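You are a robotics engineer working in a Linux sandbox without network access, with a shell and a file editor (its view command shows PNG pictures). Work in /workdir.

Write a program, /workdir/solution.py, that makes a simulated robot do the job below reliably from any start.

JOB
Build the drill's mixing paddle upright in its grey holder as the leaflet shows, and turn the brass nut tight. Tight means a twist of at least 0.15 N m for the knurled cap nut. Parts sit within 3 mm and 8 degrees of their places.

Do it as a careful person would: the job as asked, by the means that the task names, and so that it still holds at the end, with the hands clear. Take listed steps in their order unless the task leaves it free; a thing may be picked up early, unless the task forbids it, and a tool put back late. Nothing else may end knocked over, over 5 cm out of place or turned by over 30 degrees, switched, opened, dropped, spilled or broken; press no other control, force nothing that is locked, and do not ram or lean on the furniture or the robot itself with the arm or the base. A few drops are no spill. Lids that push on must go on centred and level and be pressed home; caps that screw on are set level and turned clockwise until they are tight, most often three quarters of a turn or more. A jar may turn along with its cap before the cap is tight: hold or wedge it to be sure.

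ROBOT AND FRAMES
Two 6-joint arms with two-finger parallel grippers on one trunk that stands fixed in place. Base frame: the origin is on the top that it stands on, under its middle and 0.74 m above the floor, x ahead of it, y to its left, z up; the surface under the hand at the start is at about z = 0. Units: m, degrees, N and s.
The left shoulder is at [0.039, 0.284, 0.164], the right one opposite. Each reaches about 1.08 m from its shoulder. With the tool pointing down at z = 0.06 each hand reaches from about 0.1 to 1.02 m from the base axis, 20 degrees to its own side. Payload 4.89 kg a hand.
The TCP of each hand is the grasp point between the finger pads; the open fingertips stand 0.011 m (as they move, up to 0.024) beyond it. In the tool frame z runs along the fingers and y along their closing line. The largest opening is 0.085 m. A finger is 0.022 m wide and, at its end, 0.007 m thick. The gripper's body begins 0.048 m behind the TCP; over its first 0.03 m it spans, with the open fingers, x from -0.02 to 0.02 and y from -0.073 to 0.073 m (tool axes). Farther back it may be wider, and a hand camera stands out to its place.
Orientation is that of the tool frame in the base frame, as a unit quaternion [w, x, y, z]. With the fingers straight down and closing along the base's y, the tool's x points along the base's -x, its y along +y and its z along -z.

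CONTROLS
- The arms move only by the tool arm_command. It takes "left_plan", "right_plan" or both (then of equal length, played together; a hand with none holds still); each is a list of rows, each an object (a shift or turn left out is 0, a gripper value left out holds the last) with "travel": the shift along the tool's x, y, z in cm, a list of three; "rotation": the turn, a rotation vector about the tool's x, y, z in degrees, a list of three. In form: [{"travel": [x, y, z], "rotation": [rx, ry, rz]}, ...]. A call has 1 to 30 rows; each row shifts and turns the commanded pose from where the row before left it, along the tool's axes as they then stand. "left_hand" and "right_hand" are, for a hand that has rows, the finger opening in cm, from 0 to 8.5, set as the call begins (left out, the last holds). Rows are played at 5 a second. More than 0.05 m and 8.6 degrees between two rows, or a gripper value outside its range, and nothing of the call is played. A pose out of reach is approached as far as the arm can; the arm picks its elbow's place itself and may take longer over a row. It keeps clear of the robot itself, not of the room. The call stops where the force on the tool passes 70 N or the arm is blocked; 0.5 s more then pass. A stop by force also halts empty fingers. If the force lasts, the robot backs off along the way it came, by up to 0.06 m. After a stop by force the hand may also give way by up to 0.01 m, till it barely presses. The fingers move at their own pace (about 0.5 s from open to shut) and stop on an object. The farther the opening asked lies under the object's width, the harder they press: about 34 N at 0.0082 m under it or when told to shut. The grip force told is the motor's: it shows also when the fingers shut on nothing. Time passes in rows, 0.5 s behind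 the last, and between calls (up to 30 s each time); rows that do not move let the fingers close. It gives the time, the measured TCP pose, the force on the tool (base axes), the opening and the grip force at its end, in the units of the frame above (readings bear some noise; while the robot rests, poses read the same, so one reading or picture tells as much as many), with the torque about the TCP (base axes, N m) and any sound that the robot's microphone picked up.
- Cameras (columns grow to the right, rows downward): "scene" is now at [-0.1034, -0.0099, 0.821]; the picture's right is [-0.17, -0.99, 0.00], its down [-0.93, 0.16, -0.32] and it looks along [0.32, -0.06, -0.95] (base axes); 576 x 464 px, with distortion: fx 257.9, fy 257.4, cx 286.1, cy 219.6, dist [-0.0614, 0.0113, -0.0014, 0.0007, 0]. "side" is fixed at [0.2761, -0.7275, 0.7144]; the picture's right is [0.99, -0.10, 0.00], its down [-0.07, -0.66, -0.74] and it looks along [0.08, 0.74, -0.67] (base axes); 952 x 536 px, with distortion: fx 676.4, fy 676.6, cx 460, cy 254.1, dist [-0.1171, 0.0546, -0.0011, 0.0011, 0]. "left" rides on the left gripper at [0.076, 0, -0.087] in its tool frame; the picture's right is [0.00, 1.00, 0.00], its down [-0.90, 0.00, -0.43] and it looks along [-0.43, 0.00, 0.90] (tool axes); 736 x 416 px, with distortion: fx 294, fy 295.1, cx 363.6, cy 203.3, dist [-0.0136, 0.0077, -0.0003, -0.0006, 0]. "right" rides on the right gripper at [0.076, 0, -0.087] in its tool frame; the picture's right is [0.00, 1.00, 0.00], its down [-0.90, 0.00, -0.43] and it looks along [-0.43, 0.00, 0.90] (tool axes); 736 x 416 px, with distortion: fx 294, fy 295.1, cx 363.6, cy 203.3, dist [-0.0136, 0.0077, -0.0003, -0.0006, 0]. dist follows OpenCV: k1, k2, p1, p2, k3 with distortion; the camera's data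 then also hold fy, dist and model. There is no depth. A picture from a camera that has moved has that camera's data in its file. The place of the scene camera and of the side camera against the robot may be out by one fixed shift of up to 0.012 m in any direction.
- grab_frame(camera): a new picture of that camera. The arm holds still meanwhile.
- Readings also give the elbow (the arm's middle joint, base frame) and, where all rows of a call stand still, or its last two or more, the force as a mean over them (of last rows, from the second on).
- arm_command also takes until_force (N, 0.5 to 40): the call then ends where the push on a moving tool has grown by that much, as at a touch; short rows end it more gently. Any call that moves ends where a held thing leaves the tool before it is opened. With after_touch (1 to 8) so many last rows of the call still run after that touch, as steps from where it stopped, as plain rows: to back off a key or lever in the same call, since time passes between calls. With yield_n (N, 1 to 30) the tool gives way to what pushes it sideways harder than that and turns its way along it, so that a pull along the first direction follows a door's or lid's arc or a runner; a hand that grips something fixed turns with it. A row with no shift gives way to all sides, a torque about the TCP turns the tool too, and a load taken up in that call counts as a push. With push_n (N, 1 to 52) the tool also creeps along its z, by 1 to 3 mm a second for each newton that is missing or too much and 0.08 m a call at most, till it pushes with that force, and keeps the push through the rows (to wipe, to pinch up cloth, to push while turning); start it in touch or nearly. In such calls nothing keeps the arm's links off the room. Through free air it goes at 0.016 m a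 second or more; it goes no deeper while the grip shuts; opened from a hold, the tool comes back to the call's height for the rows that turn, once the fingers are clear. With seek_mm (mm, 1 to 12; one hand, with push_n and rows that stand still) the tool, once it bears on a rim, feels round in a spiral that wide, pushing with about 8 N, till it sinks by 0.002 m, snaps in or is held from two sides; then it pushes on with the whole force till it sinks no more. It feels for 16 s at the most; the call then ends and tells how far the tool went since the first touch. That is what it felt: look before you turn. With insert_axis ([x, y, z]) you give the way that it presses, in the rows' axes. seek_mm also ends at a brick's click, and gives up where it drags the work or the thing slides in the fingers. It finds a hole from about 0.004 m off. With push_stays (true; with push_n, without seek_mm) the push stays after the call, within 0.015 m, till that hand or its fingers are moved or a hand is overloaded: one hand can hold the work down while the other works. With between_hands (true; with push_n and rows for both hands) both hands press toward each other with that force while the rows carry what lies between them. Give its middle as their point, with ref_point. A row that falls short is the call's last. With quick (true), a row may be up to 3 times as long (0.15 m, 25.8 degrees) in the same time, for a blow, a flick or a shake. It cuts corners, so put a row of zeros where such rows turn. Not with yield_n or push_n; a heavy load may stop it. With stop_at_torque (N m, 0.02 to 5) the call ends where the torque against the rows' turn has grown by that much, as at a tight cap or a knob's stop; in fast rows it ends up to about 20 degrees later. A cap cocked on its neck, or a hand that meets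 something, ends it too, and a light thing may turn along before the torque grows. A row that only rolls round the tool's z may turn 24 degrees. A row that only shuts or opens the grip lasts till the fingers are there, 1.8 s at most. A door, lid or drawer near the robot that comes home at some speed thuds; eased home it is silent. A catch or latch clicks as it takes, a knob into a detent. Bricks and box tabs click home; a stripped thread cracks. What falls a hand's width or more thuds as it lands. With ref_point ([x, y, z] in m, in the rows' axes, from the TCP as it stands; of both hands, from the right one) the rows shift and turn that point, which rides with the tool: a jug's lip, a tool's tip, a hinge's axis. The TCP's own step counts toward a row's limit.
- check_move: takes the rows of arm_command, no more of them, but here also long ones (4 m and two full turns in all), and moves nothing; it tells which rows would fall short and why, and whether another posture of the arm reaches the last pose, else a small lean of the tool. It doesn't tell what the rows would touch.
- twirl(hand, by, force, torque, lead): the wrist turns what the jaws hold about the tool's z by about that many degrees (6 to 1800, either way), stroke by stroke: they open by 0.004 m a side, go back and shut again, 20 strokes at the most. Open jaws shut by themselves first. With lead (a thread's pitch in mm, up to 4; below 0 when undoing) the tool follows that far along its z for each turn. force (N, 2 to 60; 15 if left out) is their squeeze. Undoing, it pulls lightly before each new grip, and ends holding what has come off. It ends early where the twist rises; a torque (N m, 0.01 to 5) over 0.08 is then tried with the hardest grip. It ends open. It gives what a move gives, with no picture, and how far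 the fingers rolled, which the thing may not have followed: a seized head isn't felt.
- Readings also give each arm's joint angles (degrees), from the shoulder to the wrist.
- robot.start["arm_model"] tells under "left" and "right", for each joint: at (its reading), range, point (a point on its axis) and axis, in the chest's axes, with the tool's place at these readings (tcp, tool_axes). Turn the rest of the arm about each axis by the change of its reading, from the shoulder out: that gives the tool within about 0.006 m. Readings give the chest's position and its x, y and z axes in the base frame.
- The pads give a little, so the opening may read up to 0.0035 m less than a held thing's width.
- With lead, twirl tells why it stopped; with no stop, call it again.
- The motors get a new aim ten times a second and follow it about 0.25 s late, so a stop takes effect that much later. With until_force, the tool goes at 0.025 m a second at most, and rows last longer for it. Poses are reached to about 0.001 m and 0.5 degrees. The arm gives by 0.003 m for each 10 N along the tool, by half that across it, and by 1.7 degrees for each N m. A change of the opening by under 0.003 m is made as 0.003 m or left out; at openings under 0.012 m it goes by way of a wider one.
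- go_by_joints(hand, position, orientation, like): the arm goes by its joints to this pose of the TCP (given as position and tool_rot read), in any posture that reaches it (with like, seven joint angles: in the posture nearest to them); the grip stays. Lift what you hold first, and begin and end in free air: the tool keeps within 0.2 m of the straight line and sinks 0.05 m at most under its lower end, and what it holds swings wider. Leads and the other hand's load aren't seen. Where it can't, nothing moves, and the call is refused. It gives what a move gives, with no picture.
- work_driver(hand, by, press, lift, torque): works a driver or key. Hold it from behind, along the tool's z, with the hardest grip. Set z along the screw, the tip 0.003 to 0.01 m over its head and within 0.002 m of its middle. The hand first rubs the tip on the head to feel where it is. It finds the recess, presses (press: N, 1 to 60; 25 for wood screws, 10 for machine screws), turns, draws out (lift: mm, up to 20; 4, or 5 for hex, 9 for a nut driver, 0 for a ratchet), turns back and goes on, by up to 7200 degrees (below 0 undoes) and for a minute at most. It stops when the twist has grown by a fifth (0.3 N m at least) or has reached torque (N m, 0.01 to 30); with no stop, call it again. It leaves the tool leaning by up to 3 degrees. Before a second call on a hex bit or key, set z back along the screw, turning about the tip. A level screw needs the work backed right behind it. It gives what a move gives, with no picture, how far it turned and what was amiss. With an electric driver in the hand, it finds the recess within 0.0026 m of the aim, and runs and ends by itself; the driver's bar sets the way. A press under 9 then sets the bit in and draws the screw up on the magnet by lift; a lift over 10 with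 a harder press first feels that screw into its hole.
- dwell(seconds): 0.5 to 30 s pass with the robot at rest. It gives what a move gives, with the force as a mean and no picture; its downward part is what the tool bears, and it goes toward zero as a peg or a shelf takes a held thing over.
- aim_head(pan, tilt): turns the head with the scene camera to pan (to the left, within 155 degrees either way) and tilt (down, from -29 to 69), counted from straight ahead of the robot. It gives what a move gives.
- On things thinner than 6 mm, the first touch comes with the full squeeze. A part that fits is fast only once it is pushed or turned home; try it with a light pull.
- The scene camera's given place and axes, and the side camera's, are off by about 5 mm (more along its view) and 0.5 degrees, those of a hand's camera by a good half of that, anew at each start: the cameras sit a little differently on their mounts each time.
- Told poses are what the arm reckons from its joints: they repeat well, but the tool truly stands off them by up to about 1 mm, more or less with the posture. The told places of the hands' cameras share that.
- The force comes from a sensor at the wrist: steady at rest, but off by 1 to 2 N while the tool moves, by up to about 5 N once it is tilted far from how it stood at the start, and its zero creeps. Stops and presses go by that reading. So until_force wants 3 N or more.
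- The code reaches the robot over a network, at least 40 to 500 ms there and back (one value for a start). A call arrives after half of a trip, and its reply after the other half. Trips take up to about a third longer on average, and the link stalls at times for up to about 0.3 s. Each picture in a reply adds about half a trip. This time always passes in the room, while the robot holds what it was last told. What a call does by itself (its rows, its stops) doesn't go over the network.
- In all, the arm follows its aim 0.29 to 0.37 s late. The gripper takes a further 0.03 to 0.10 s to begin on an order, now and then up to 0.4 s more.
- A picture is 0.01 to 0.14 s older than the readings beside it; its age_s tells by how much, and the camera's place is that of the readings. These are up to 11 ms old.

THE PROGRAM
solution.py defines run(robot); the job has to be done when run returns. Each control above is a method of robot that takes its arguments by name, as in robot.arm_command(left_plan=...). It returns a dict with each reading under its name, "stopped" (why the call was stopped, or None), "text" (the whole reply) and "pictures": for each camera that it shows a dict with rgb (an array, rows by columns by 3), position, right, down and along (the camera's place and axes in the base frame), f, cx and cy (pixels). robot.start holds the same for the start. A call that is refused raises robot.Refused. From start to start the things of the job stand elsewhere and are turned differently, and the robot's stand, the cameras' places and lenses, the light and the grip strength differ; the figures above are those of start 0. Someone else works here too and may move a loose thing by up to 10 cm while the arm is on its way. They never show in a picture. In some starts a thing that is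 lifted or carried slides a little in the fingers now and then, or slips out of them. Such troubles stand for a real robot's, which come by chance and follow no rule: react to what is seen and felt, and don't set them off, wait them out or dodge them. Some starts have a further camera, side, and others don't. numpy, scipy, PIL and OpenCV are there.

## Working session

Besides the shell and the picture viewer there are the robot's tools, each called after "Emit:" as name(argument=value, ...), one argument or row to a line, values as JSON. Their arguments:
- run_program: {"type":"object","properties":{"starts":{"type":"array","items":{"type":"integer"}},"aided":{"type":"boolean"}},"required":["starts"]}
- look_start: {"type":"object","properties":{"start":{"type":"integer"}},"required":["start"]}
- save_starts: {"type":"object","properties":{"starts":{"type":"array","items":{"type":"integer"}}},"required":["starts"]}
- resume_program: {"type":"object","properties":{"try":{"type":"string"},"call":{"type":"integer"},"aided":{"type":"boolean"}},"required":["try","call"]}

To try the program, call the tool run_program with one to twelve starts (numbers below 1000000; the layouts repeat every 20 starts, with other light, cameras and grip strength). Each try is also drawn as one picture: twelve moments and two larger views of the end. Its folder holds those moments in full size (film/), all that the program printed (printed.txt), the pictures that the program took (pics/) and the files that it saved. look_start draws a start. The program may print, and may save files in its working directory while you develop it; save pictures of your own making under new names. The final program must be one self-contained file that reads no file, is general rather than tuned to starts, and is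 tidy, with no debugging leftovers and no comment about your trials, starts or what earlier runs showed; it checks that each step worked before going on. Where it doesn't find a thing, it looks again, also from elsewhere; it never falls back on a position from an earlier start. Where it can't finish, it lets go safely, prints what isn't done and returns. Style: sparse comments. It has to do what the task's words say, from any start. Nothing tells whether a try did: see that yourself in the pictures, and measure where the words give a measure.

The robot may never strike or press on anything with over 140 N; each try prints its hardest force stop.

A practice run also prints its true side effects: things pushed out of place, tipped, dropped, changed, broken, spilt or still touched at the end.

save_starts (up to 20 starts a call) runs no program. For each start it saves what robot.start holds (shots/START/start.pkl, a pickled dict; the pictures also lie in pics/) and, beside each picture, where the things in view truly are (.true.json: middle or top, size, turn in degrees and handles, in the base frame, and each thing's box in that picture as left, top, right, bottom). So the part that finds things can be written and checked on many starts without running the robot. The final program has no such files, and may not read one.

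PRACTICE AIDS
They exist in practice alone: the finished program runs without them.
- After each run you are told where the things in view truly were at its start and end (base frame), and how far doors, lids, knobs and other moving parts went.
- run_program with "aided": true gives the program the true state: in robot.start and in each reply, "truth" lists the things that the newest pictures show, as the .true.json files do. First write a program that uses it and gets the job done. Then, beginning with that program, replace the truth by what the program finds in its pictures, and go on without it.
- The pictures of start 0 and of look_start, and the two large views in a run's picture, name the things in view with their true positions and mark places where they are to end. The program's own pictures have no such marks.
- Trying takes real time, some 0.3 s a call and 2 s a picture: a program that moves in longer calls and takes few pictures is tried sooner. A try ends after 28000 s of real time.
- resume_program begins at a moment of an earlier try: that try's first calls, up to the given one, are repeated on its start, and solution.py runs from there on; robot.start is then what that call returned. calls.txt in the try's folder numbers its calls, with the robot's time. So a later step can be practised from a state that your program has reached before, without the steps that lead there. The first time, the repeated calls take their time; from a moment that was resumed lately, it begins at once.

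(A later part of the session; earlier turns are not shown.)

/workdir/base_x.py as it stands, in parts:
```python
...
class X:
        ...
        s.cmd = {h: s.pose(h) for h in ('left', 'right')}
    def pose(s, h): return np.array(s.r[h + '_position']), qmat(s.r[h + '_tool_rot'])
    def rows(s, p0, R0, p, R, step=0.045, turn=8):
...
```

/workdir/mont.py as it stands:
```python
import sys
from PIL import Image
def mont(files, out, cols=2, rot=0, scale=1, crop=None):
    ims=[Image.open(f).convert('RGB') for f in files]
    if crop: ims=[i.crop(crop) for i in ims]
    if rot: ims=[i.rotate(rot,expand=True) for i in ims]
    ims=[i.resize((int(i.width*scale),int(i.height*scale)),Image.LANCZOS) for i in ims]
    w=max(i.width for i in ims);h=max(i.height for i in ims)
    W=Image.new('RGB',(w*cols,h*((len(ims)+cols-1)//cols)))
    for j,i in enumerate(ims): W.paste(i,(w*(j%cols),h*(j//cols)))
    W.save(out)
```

Emit:
run_program(
  starts=[0],
)

```text
start 0: the program ran to its end; ended at 67 s after 52 calls; force stops 0; side effects: none; picture: runs/003_start0/film.png
truly, at the start (base frame, m): paddle holder middle [0.207, -0.211, 0.019], turned -161.0 degrees; paddle shaft middle [0.225, -0.03, 0.114], turned -90.0 degrees; splash guard middle [0.22, 0.171, 0.019], turned -151.0 degrees; long spacer middle [0.23, 0.045, 0.031], turned -90.0 degrees; six-blade turbine middle [0.084, 0.16, 0.02], turned -172.0 degrees; short spacer middle [0.129, 0.015, 0.018], turned -177.0 degrees; three-blade propeller middle [0.14, 0.065, 0.02], turned 8.0 degrees; knurled cap nut middle [0.153, -0.056, 0.017], turned 76.0 degrees; paddle leaflet middle [0.445, 0.029, 0.133], turned -90.0 degrees
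truly, at the end (base frame, m): paddle holder middle [0.207, -0.211, 0.019], turned -161.0 degrees; paddle shaft middle [0.225, -0.03, 0.114], turned -90.0 degrees; splash guard middle [0.22, 0.171, 0.019], turned -151.0 degrees; long spacer middle [0.23, 0.045, 0.031], turned -90.0 degrees; six-blade turbine middle [0.084, 0.16, 0.02], turned -172.0 degrees; short spacer middle [0.129, 0.015, 0.018], turned -177.0 degrees; three-blade propeller middle [0.14, 0.065, 0.02], turned 8.0 degrees; knurled cap nut middle [0.153, -0.056, 0.017], turned 76.0 degrees; paddle parts board middle [0.17, 0.075, 0.02], turned -90.0 degrees; paddle leaflet middle [0.445, 0.029, 0.133], turned -90.0 degrees
t 28.6 []
go right [0.22  0.235 0.04 ] err [  0.3 -30.7 274.2] [ 0.1  0.1 -0.2] None F [0.2, -0.2, 0.4] op 0.0852 q [63.6, 19.1, 0.0, 72.3, 91.4, 90.1, -26.5] t 29.9 []
go right [0.22  0.171 0.05 ] err [-1.1  0.6 -0.2] [ 0.   0.2 -0.2] None F [0.2, 0.1, 0.0] op 0.0852 q [62.4, 27.4, 0.0, 102.1, 129.4, 90.1, -27.8] t 33.6 []
go right [0.22  0.171 0.12 ] err [-0.1 -0.8 -0.5] [-0.3 -0.3  0.3] None F [0.0, 0.2, -0.4] op 0.0852 q [62.0, 21.7, 0.0, 98.5, 120.3, 89.6, -27.6] t 35.7 []
go right [0.16 0.16 0.12] err [0.1 0.7 0.2] [ 0.  -0.3  0.2] None F [0.9, 0.0, -1.0] op 0.0852 q [67.2, 19.1, 0.0, 102.3, 121.4, 90.2, 67.4] t 39.6 []
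go right [0.15 0.16 0.05] err [ 0.2 -0.4 -0.4] [ 0.1  0.3 -0.3] None F [-0.5, 0.3, -0.1] op 0.0852 q [67.8, 24.6, 0.0, 106.7, 131.0, 89.7, 67.4] t 41.9 []
go right [0.2  0.16 0.12] err [-0.4  0.   0.2] [ 0.1 -0.1  0.1] None F [0.3, 0.3, -0.3] op 0.0852 q [63.5, 20.0, 0.0, 100.9, 120.8, 90.1, 63.6] t 45.1 []
go right [0.21 0.08 0.12] err [0.3 0.  0.1] [-0.3 -0.1  0.1] None F [0.5, 0.5, 0.2] op 0.0852 q [58.3, 10.7, 0.0, 113.5, 124.6, 89.8, 58.4] t 46.5 []
go right [0.21 0.08 0.07] err [ 0.2 -0.5 -0.1] [ 0.5  0.  -0.5] None F [0.2, 0.4, 0.0] op 0.0852 q [58.5, 15.5, 0.0, 116.3, 131.4, 90.2, 58.0] t 48.4 []
go right [0.29 0.08 0.07] err [-0.2 -0.4 -0.1] [-0.2  0.   0.1] None F [-0.4, -0.3, 0.1] op 0.0852 q [51.1, 18.5, 0.0, 112.1, 130.8, 89.8, 51.2] t 50.5 []
go right [0.22 0.12 0.32] err [0.1 0.3 0.3] [0.  0.  0.1] None F [0.2, 0.5, -0.3] op 0.0852 q [59.7, 7.5, 0.0, 85.8, 93.4, 89.9, 59.8] t 53.3 []
go right [ 0.26 -0.2   0.32] err [-0.2  0.7  0.3] [-0.3  0.1  0.1] None F [-0.3, 0.4, 0.0] op 0.0852 q [20.8, -32.0, 0.0, 116.5, 84.4, 89.7, 20.9] t 55.9 []
go right [ 0.275 -0.21   0.05 ] err [ 0.5 -1.9  0.5] [0.3 0.2 0.1] None F [0.3, 0.5, -0.1] op 0.0852 q [17.6, -13.7, 0.0, 150.1, 136.1, 90.2, 17.7] t 58.3 []
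go right [ 0.2  -0.21  0.08] err [ 0.3 -0.9 -1.1] [ 0.1 -0.5 -0.2] None F [0.1, 0.3, -1.0] op 0.0852 q [24.3, -31.2, 0.0, 153.1, 122.2, 90.3, 24.1] t 60.4 []
go right [ 0.2  -0.14  0.08] err [-0.7  0.7 -0.4] [ 0.   0.3 -0.2] None F [-0.6, -0.5, -0.2] op 0.0852 q [38.2, -16.0, 0.0, 145.7, 129.4, 89.8, 37.9] t 62.1 []
go right [ 0.153 -0.12   0.08 ] err [ 0.2 -0.2  0.6] [ 0.1 -0.5  0.2] None F [0.6, -0.2, -0.4] op 0.0852 q [47.4, -16.4, 0.0, 146.0, 130.0, 90.0, -12.4] t 64.7 []
go right [ 0.153 -0.08   0.05 ] err [ 0.3 -0.2 -0.1] [0.  0.4 0.3] None F [0.0, -0.6, -0.5] op 0.0852 q [52.3, -4.0, 0.0, 143.0, 138.6, 90.1, -7.4] t 66.7 []
```

```bash
cd /workdir; cut -c1-220 runs/003_start0/printed.txt | head -16; ls runs/003_start0/pics/*.png | xargs -n1 basename | tr '\n' ' '; python3 -c "
from mont import *
import glob
f=sorted(glob.glob('runs/003_start0/pics/*_right.png'))[1:]
mont(f[:8],'v/a.png',2,0,1.2);mont(f[8:],'v/b.png',2,0,1.2)"
```

```text
go right [ 0.5118 -0.2296  0.4   ] err [-0.5 -0.3 -0.2] [ 0.  -0.1  0. ] None F [-0.3, -0.2, -0.3] op 0.0852 q [7.0, -2.4, 0.0, 84.6, 82.3, 90.0, 6.9] t 1.3 []
go right [ 0.301 -0.03   0.3  ] err [-0.5 -0.1  0.3] [ 0.2 -0.2  0. ] None F [0.2, 0.3, -0.4] op 0.0852 q [41.5, -6.9, 0.0, 103.3, 96.4, 90.2, 41.5] t 3.7 []
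go right [ 0.301 -0.03   0.22 ] err [0.1 0.4 0.3] [-0.1  0.6  0. ] None F [0.0, 0.0, 0.2] op 0.0852 q [41.1, -4.3, 0.0, 112.9, 108.2, 89.6, 41.1] t 5.1 []
go right [ 0.301 -0.03   0.185] err [ 0.2  0.6 -0.4] [0. 0. 0.] None F [0.0, 0.4, -0.1] op 0.0852 q [41.3, -2.4, 0.0, 116.8, 114.4, 90.0, 41.3] t 7.0 []
go right [ 0.27 -0.03  0.21] err [ 0.  -0.2  0.1] [-0.2 -0.2  0. ] None F [0.2, 0.6, -0.9] op 0.0852 q [44.1, -6.4, 0.0, 116.5, 110.4, 90.1, 44.1] t 8.8 []
go right [ 0.225 -0.03   0.23 ] err [-1.  -0.1  0. ] [0.2 0.  0. ] None F [0.2, 0.2, -0.8] op 0.0852 q [48.8, -10.1, 0.0, 116.4, 106.2, 90.1, 48.8] t 10.7 []
go right [ 0.225 -0.03   0.3  ] err [ 0.3 -0.7  0.4] [-0.1 -0.1  0. ] None F [0.0, 0.2, -0.9] op 0.0852 q [48.5, -12.1, 0.0, 107.6, 95.5, 90.0, 48.5] t 12.8 []
go right [ 0.225 -0.1    0.3  ] err [1.  0.4 0.3] [ 0.  -0.2  0.1] None F [1.0, 1.0, 0.6] op 0.0852 q [0.2, -50.0, 0.0, 137.4, 87.8, 39.8, -89.6] t 16.4 []
go right [ 0.225 -0.04   0.2  ] err [-0.2 -0.1 -0.9] [-0.   0.5 -0. ] None F [0.8, 0.7, 1.1] op 0.0852 q [18.3, -28.6, 0.0, 151.9, 143.5, 43.7, -63.0] t 18.1 []
go right [ 0.225 -0.04   0.16 ] err [-0.7  0.   0.4] [ 0.2 -0.2  0. ] None F [1.2, 0.6, 1.0] op 0.0852 q [18.0, -20.9, 0.0, 156.6, 156.2, 43.1, -63.0] t 19.9 []
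go right [ 0.225 -0.1    0.3  ] err [ 0.3  0.1 -0.2] [-0.1 -0.2  0.1] None F [0.8, 1.3, 0.5] op 0.0852 q [0.0, -50.1, 0.0, 137.4, 87.2, 39.8, -89.9] t 23.4 []
go right [ 0.225 -0.1    0.32 ] err [ 0.7 -0.1 -0.3] [ 0.1  0.1 -0.2] None F [-0.3, 0.4, -1.1] op 0.0852 q [40.9, -21.7, 0.0, 111.3, 89.6, 90.2, -49.2] t 25.9 []
go right [0.22 0.24 0.32] err [  0.2 -35.4   0. ] [ 0.1  0.2 -0.2] None F [-0.3, -0.3, 0.0] op 0.0852 q [63.7, 19.1, 0.0, 71.4, 90.4, 90.1, -26.5] t 28.6 []
go right [0.22  0.235 0.04 ] err [  0.3 -30.7 274.2] [ 0.1  0.1 -0.2] None F [0.2, -0.2, 0.4] op 0.0852 q [63.6, 19.1, 0.0, 72.3, 91.4, 90.1, -26.5] t 29.9 []
go right [0.22  0.171 0.05 ] err [-1.1  0.6 -0.2] [ 0.   0.2 -0.2] None F [0.2, 0.1, 0.0] op 0.0852 q [62.4, 27.4, 0.0, 102.1, 129.4, 90.1, -27.8] t 33.6 []
go right [0.22  0.171 0.12 ] err [-0.1 -0.8 -0.5] [-0.3 -0.3  0.3] None F [0.0, 0.2, -0.4] op 0.0852 q [62.0, 21.7, 0.0, 98.5, 120.3, 89.6, -27.6] t 35.7 []
000_left.png 000_right.png 000_scene.png 000_side.png 005_right.png 007_right.png 009_right.png 012_right.png 017_right.png 019_right.png 020_side.png 021_scene.png 027_right.png 028_side.png 029_scene.png 031_right.png 033_right.png 036_right.png 038_right.png 039_side.png 040_scene.png 043_right.png 045_right.png 048_right.png 053_right.png 058_right.png 060_right.png 
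```

View /workdir/v/a.png

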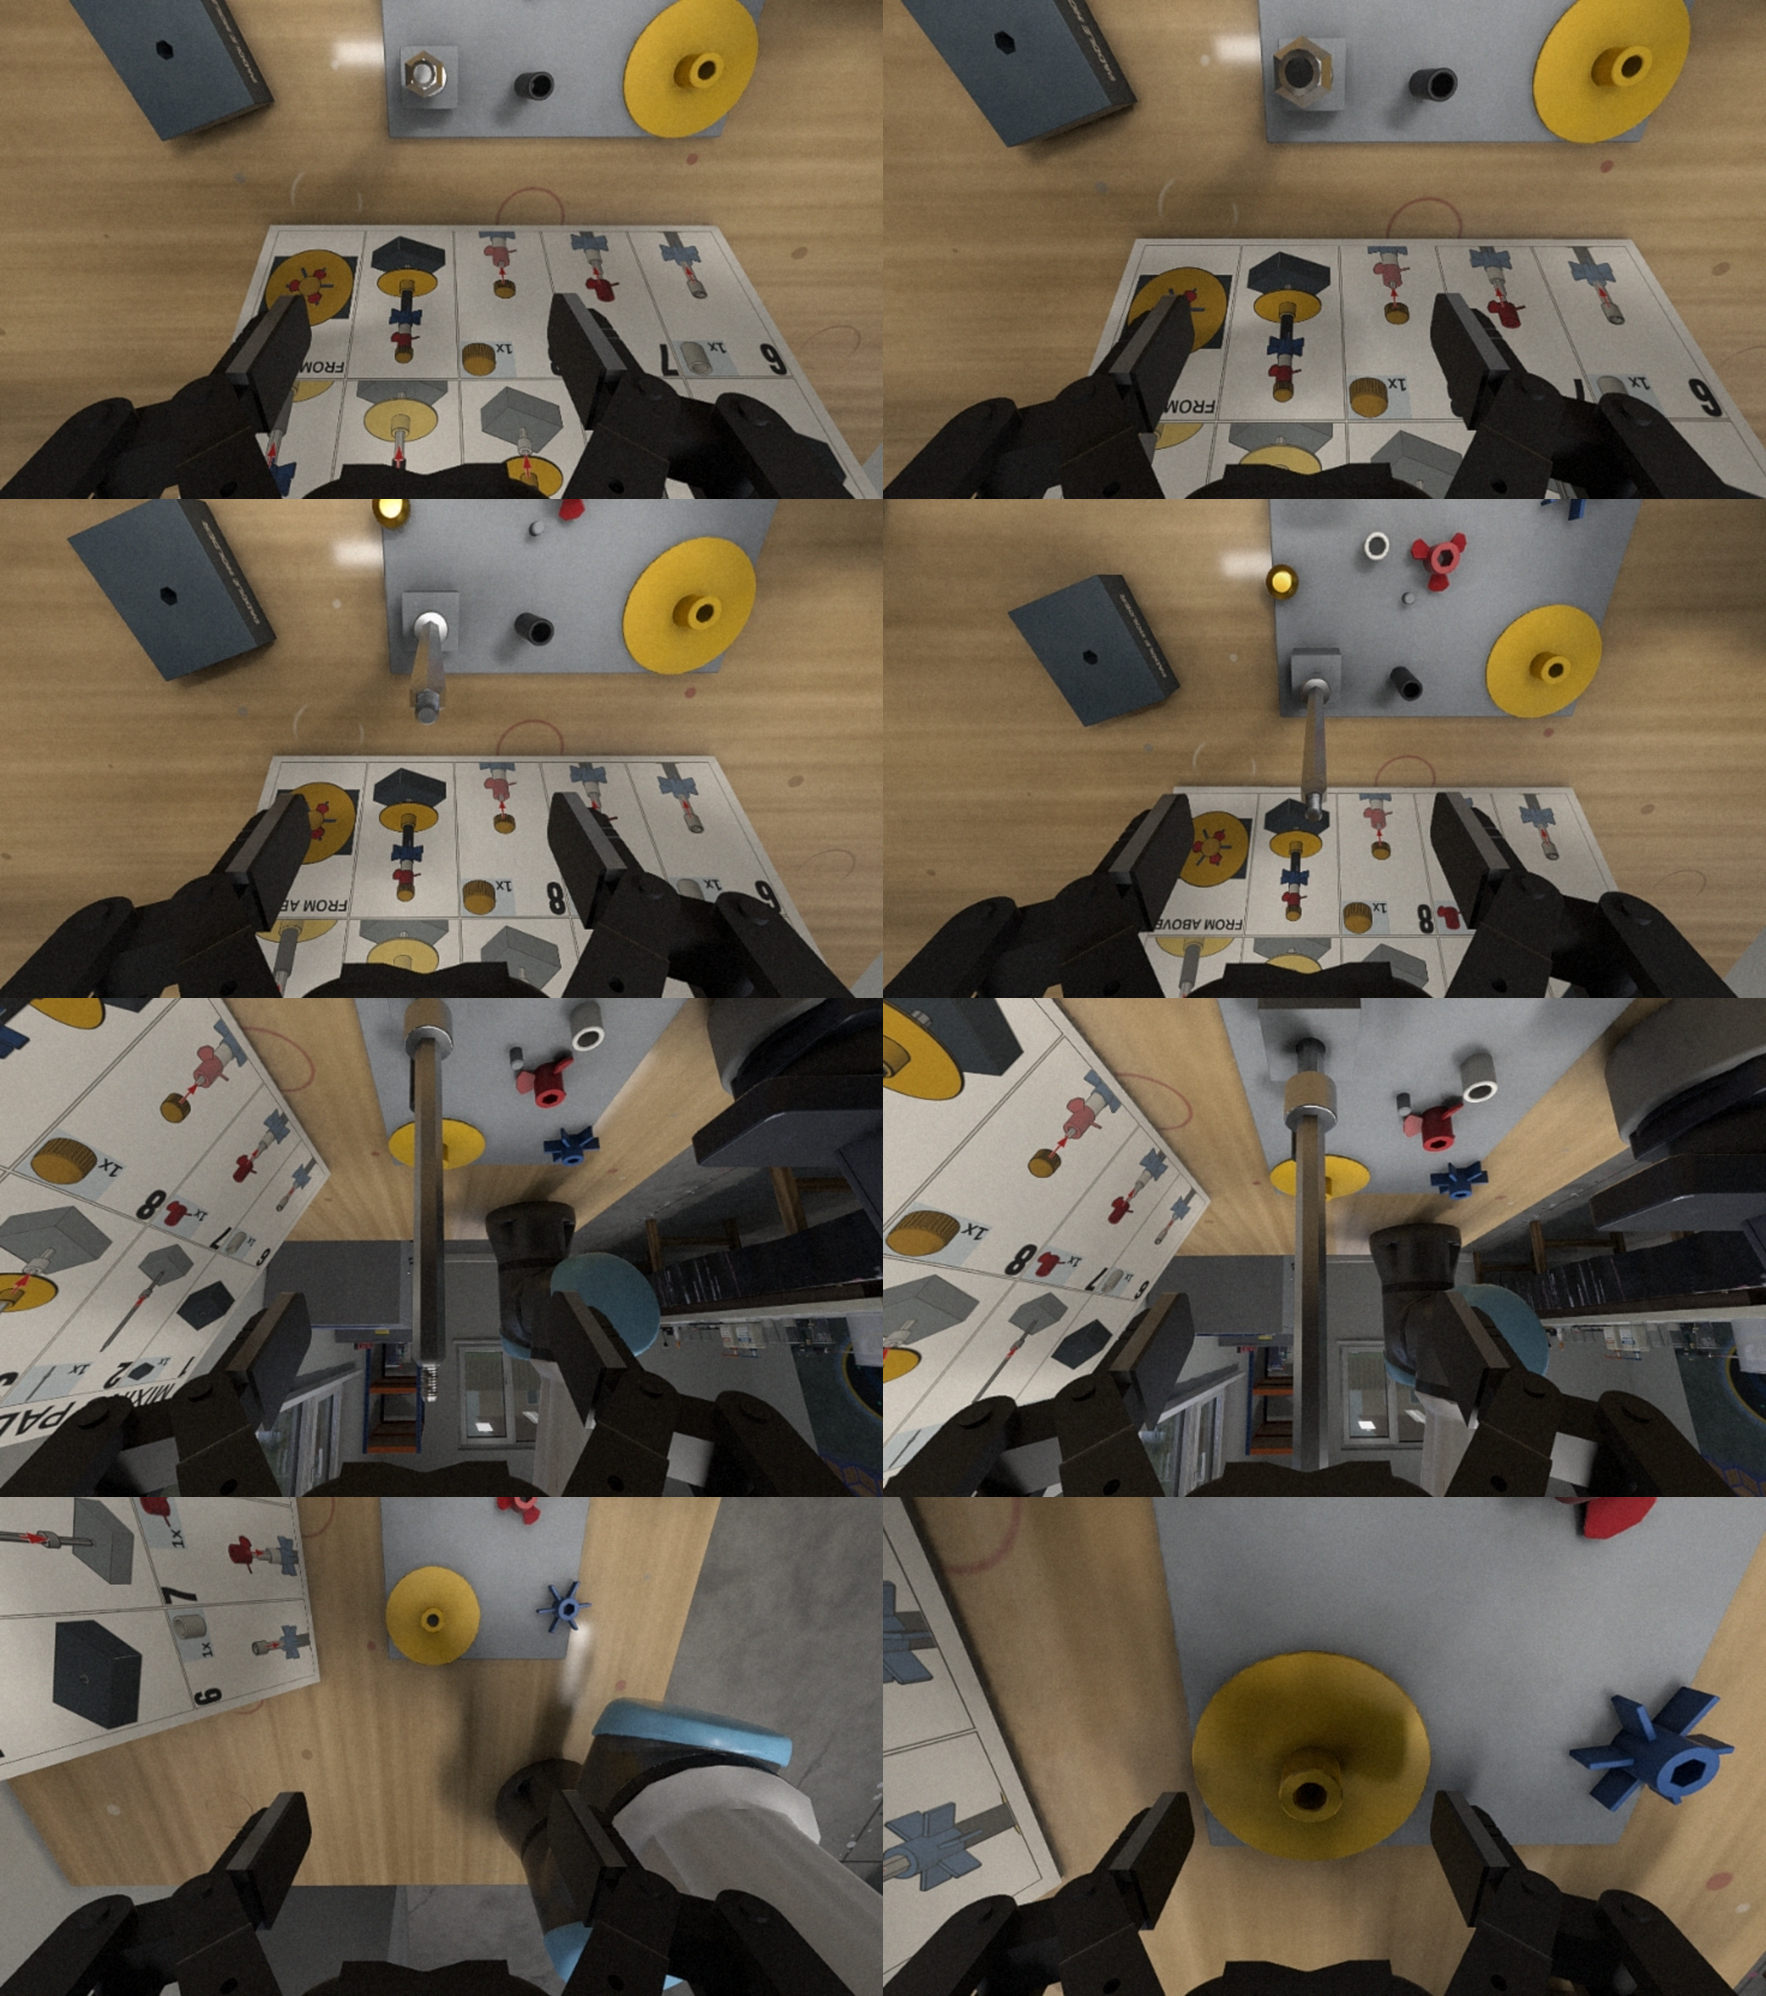

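View /workdir/v/b.png

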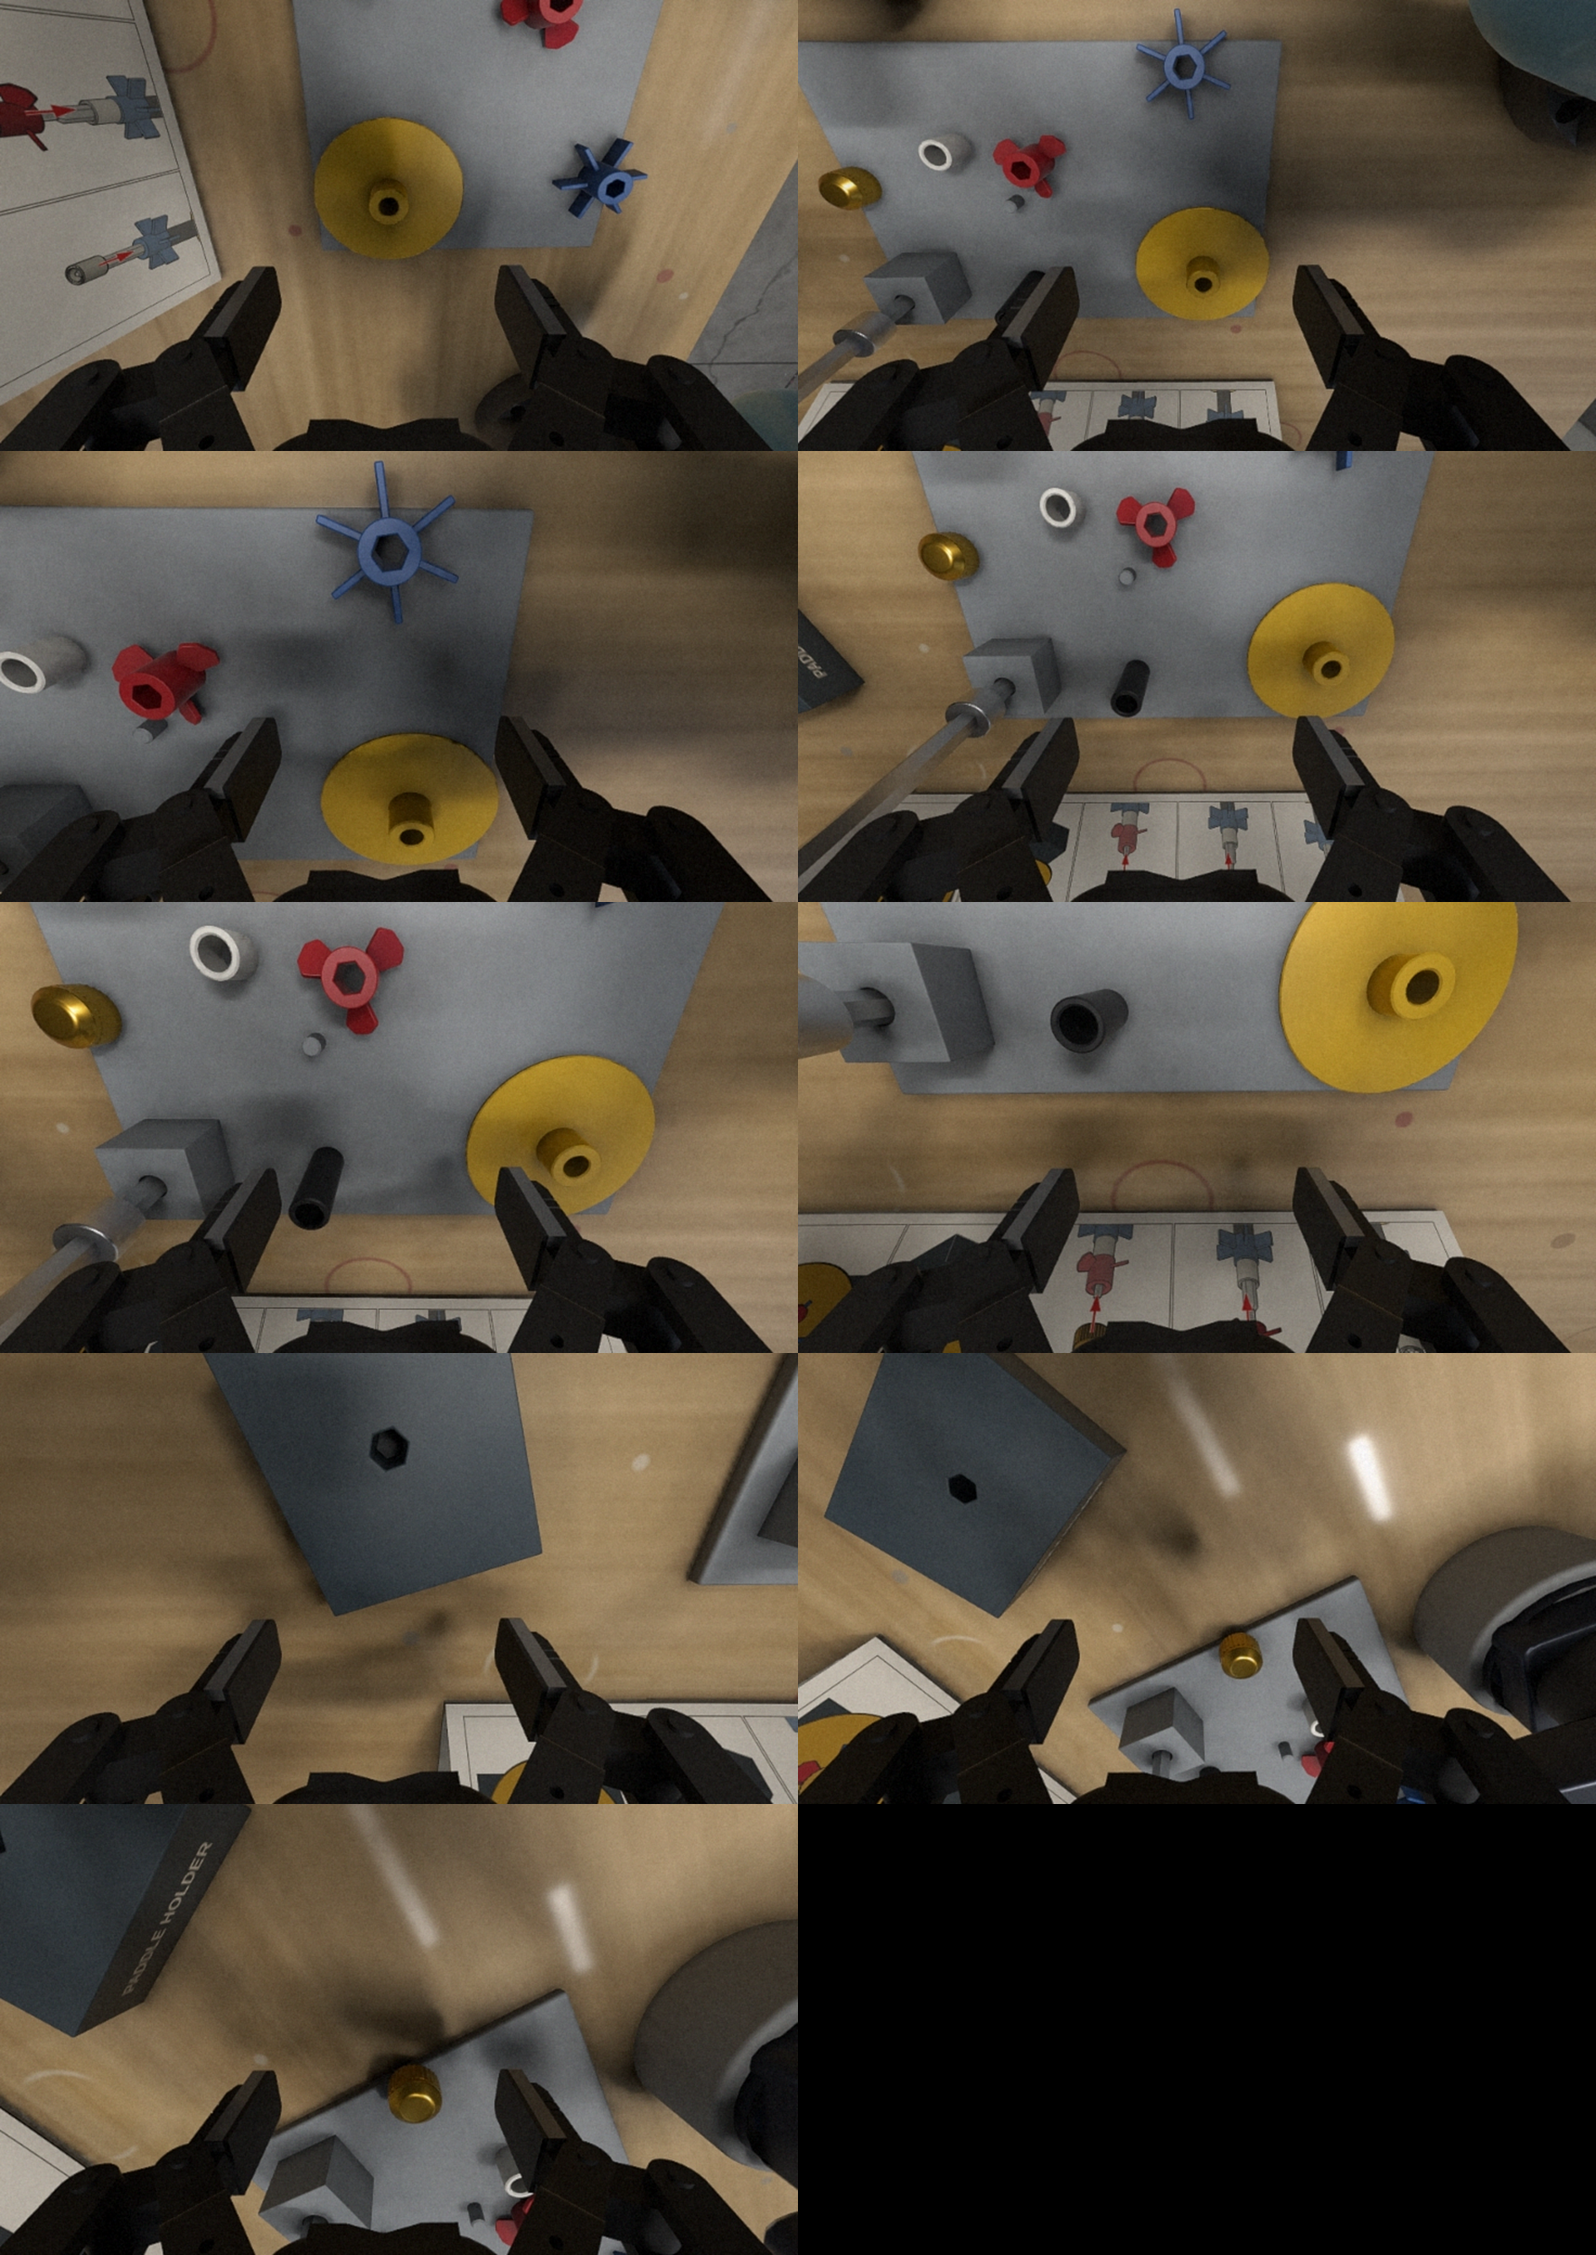

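```bash
cd /workdir; cat > vt.py <<'EOF'
import numpy as np, json, cv2, glob
from PIL import Image
def load(f):
    d=json.load(open(f.replace('.png','.json')))
    d={k:(np.array(v,float) if isinstance(v,list) else v) for k,v in d.items()}
    d['rgb']=np.array(Image.open(f).convert('RGB')); return d
def proj(c,P):
    d=np.asarray(P,float)-c['position']; z=d@c['along']; x=d@c['right']/z; y=d@c['down']/z
    k1,k2,p1,p2,k3=c['dist']; r=x*x+y*y; s=1+k1*r+k2*r*r+k3*r**3
    return np.stack([c['f']*(x*s+2*p1*x*y+p2*(r+2*x*x))+c['cx'],c['fy']*(y*s+p1*(r+2*y*y)+2*p2*x*y)+c['cy']],-1)
def rect(c,o,u,v,half,res,grid=0.005,gain=1.0):
    hu,hv=half if isinstance(half,tuple) else (half,half)
    a=np.arange(-hu,hu+res/2,res); b=np.arange(-hv,hv+res/2,res); A,B=np.meshgrid(a,b)
    P=np.array(o)+A[...,None]*np.array(u)+B[...,None]*np.array(v)
    uv=proj(c,P).astype(np.float32)
    im=cv2.remap(c['rgb'],uv[...,0],uv[...,1],cv2.INTER_CUBIC)
    im=np.clip((im/255.)**0.7*255*gain,0,255).astype(np.uint8)
    if grid:
        for g in np.arange(-(hu//grid)*grid,hu,grid):
            for h in np.arange(-(hv//grid)*grid,hv,grid):
                i,j=int(round((h+hv)/res)),int(round((g+hu)/res))
                im[max(i-1,0):i+1,max(j-1,0):j+1]=(0,255,0) if abs(g)>1e-6 and abs(h)>1e-6 else (255,0,255)
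    return im
def tile(ims,cols,out):
    h=max(i.shape[0] for i in ims);w=max(i.shape[1] for i in ims)
    W=np.zeros((h*((len(ims)+cols-1)//cols),w*cols,3),np.uint8)
    for j,i in enumerate(ims):
        if i.ndim==2: i=np.dstack([i]*3)
        W[h*(j//cols):h*(j//cols)+i.shape[0],w*(j%cols):w*(j%cols)+i.shape[1]]=i
    Image.fromarray(W).save(out)
EOF
python3 -c "
from vt import *
d='runs/003_start0/pics/%03d_right.png'
U,V=(1,0,0),(0,-1,0)
L=lambda n:load(d%n)
ims=[rect(L(7),(.225,-.03,.205),U,V,.015,.00006),rect(L(38),(.084,.16,.032),U,V,.03,.00012),rect(L(45),(.14,.065,.032),U,V,.03,.00012),
rect(L(53),(.207,-.211,.037),U,V,.015,.00006),rect(L(45),(.129,.015,.028),U,V,.015,.00006),rect(L(48),(.23,.045,.053),U,V,.015,.00006),rect(L(48),(.22,.171,.03),U,V,.015,.00006),rect(L(60),(.153,-.056,.026),U,V,.03,.00012),rect(L(31),(.22,.171,.03),U,V,.03,.00012)]
tile(ims,3,'v/a.png')
ims=[rect(L(n),(.225,-.03,z),(1,0,0),(0,0,-1),(.02,.05),.0001) for n,z in ((17,.18),(19,.07),(12,.18))]
tile(ims,3,'v/b.png')
"
```

```text
(no output)
```

View /workdir/v/a.png

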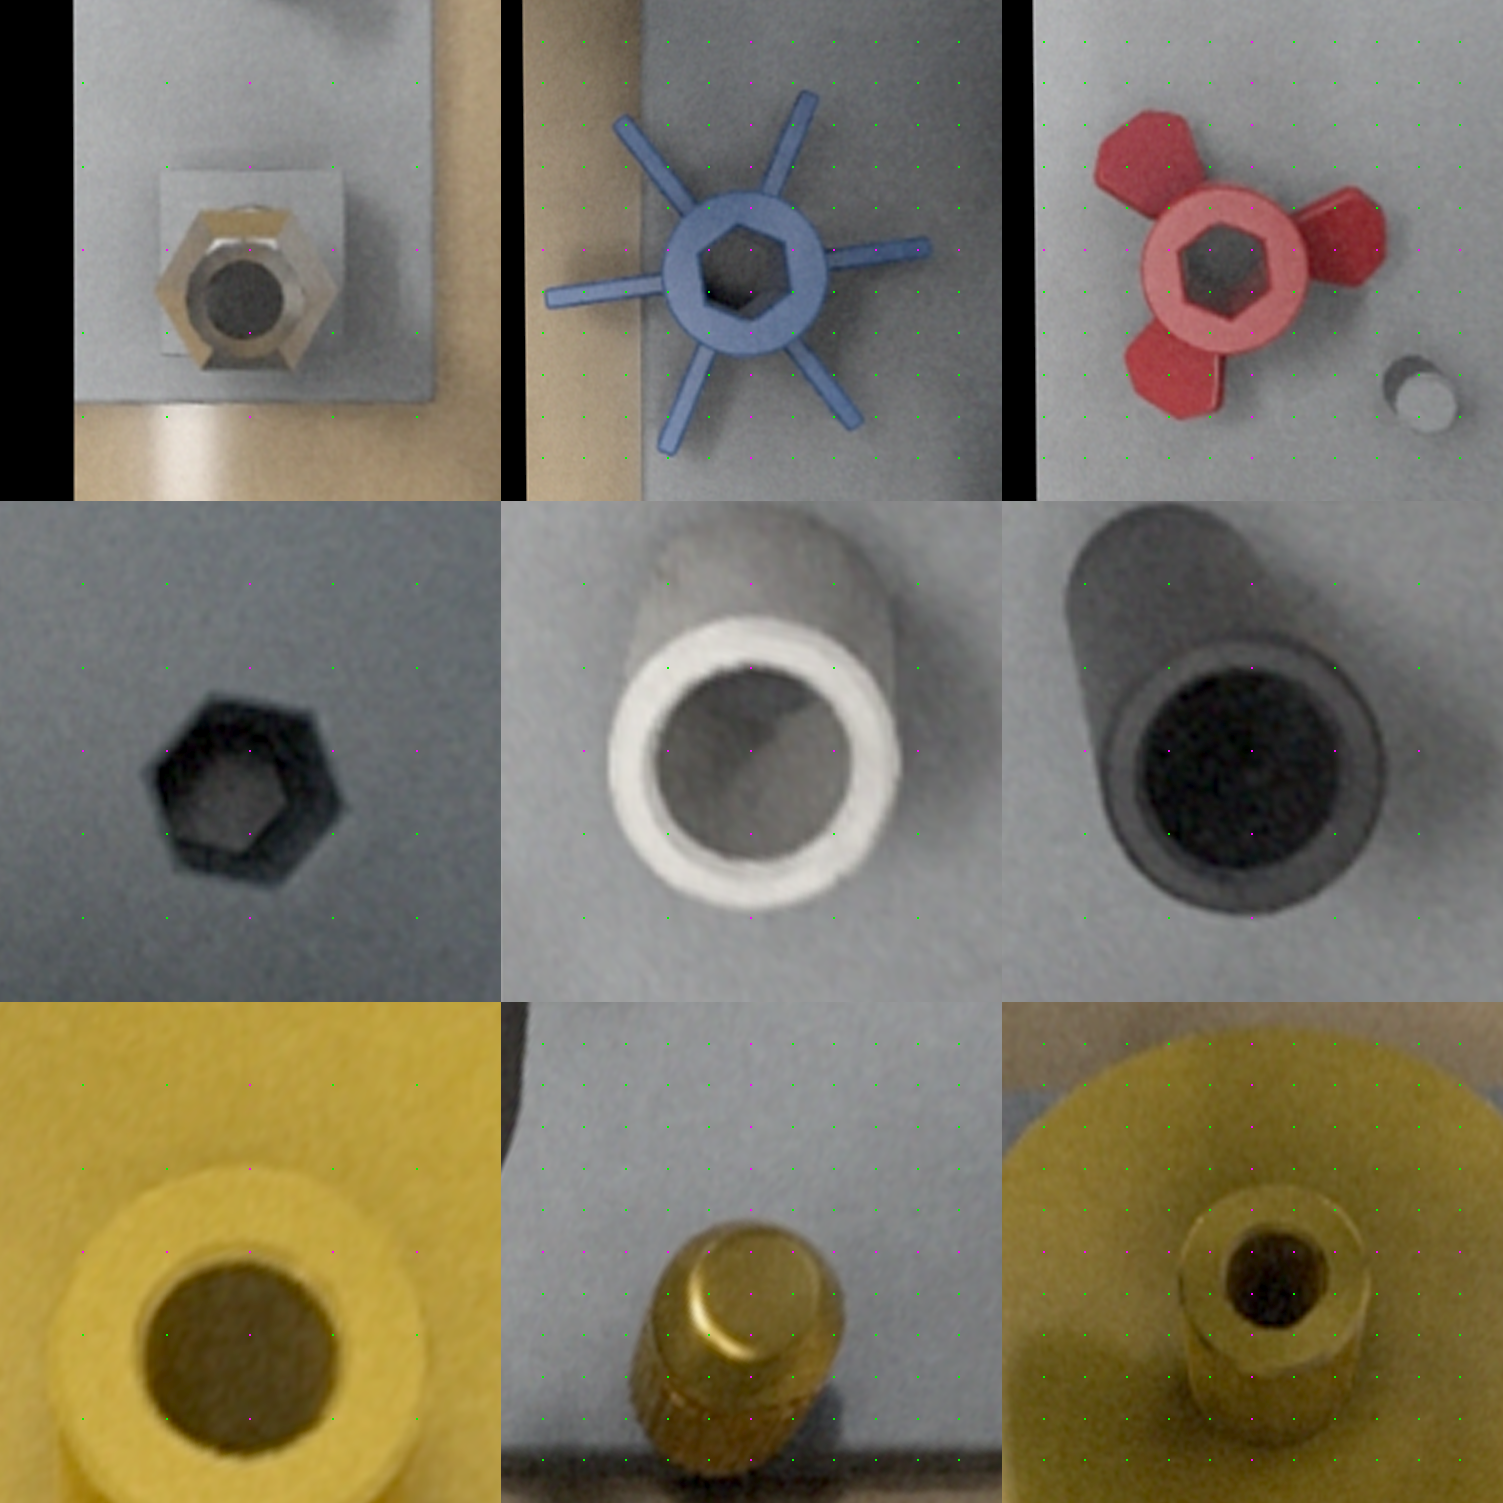

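View /workdir/v/b.png

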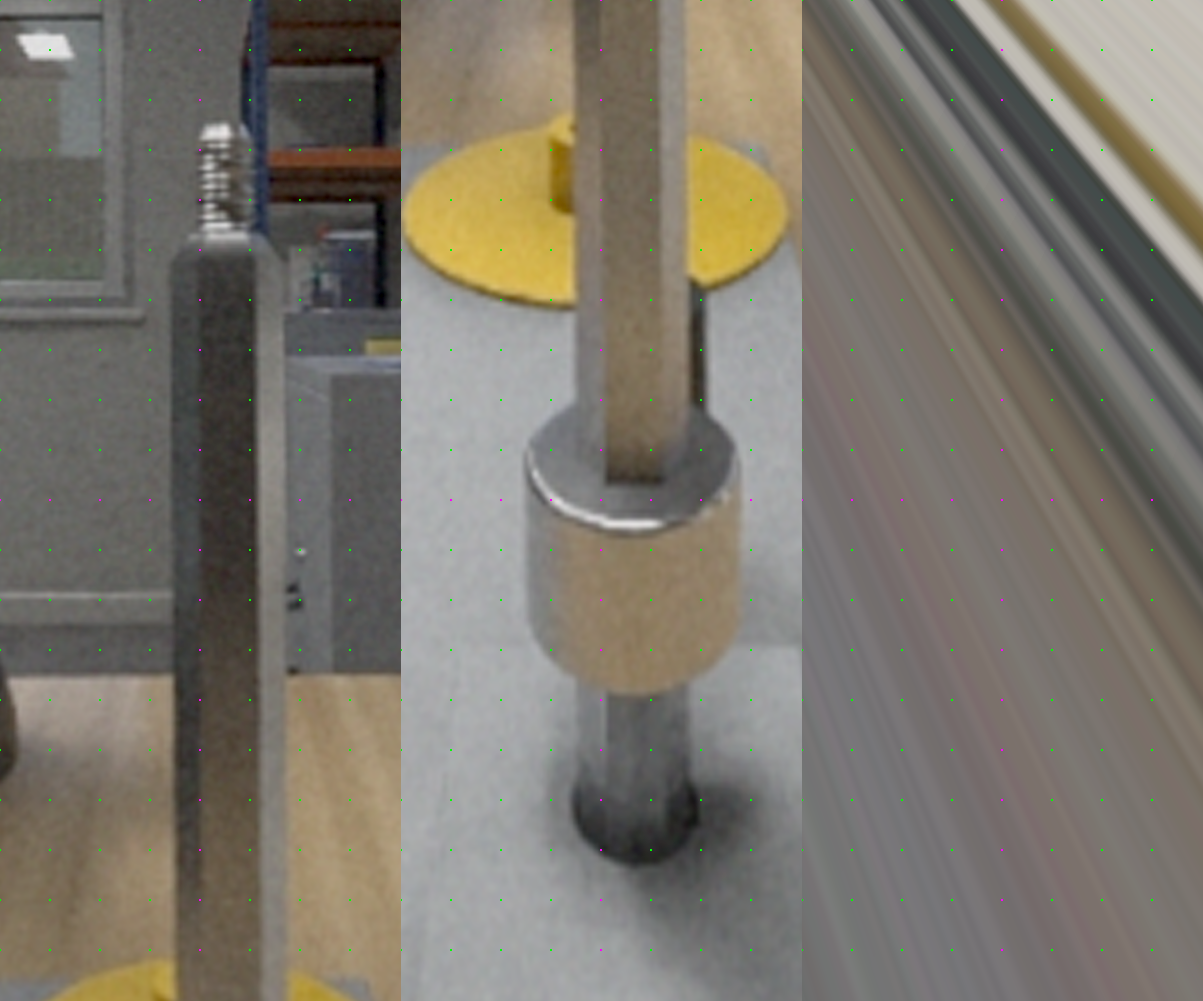

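```bash
cd /workdir; python3 -c "
from vt import *
from mont import *
d='runs/003_start0/pics/%03d_right.png'
L=lambda n:load(d%n)
def side(c,o,half,res):
    w=np.array(o)-c['position']; w[2]=0; w/=np.linalg.norm(w); u=np.array([w[1],-w[0],0])
    return rect(c,o,u,(0,0,-1),half,res)
ims=[side(L(19),(.084,.16,.02),.035,.00014),side(L(19),(.14,.065,.02),.035,.00014),side(L(31),(.084,.16,.02),.035,.00014),side(L(45),(.153,-.056,.02),.035,.00014),side(L(19),(.22,.171,.02),.035,.00014),side(L(38),(.14,.065,.02),.035,.00014)]
tile(ims,3,'v/a.png')
d='runs/003_start0/pics/'
mont([d+'020_side.png',d+'028_side.png',d+'039_side.png',d+'040_scene.png'],'v/b.png',2)
mont(['runs/002_start0/pics/024_right.png'],'v/c.png',1,180,4,(310,100,630,270))
"
```

```text
(no output)
```

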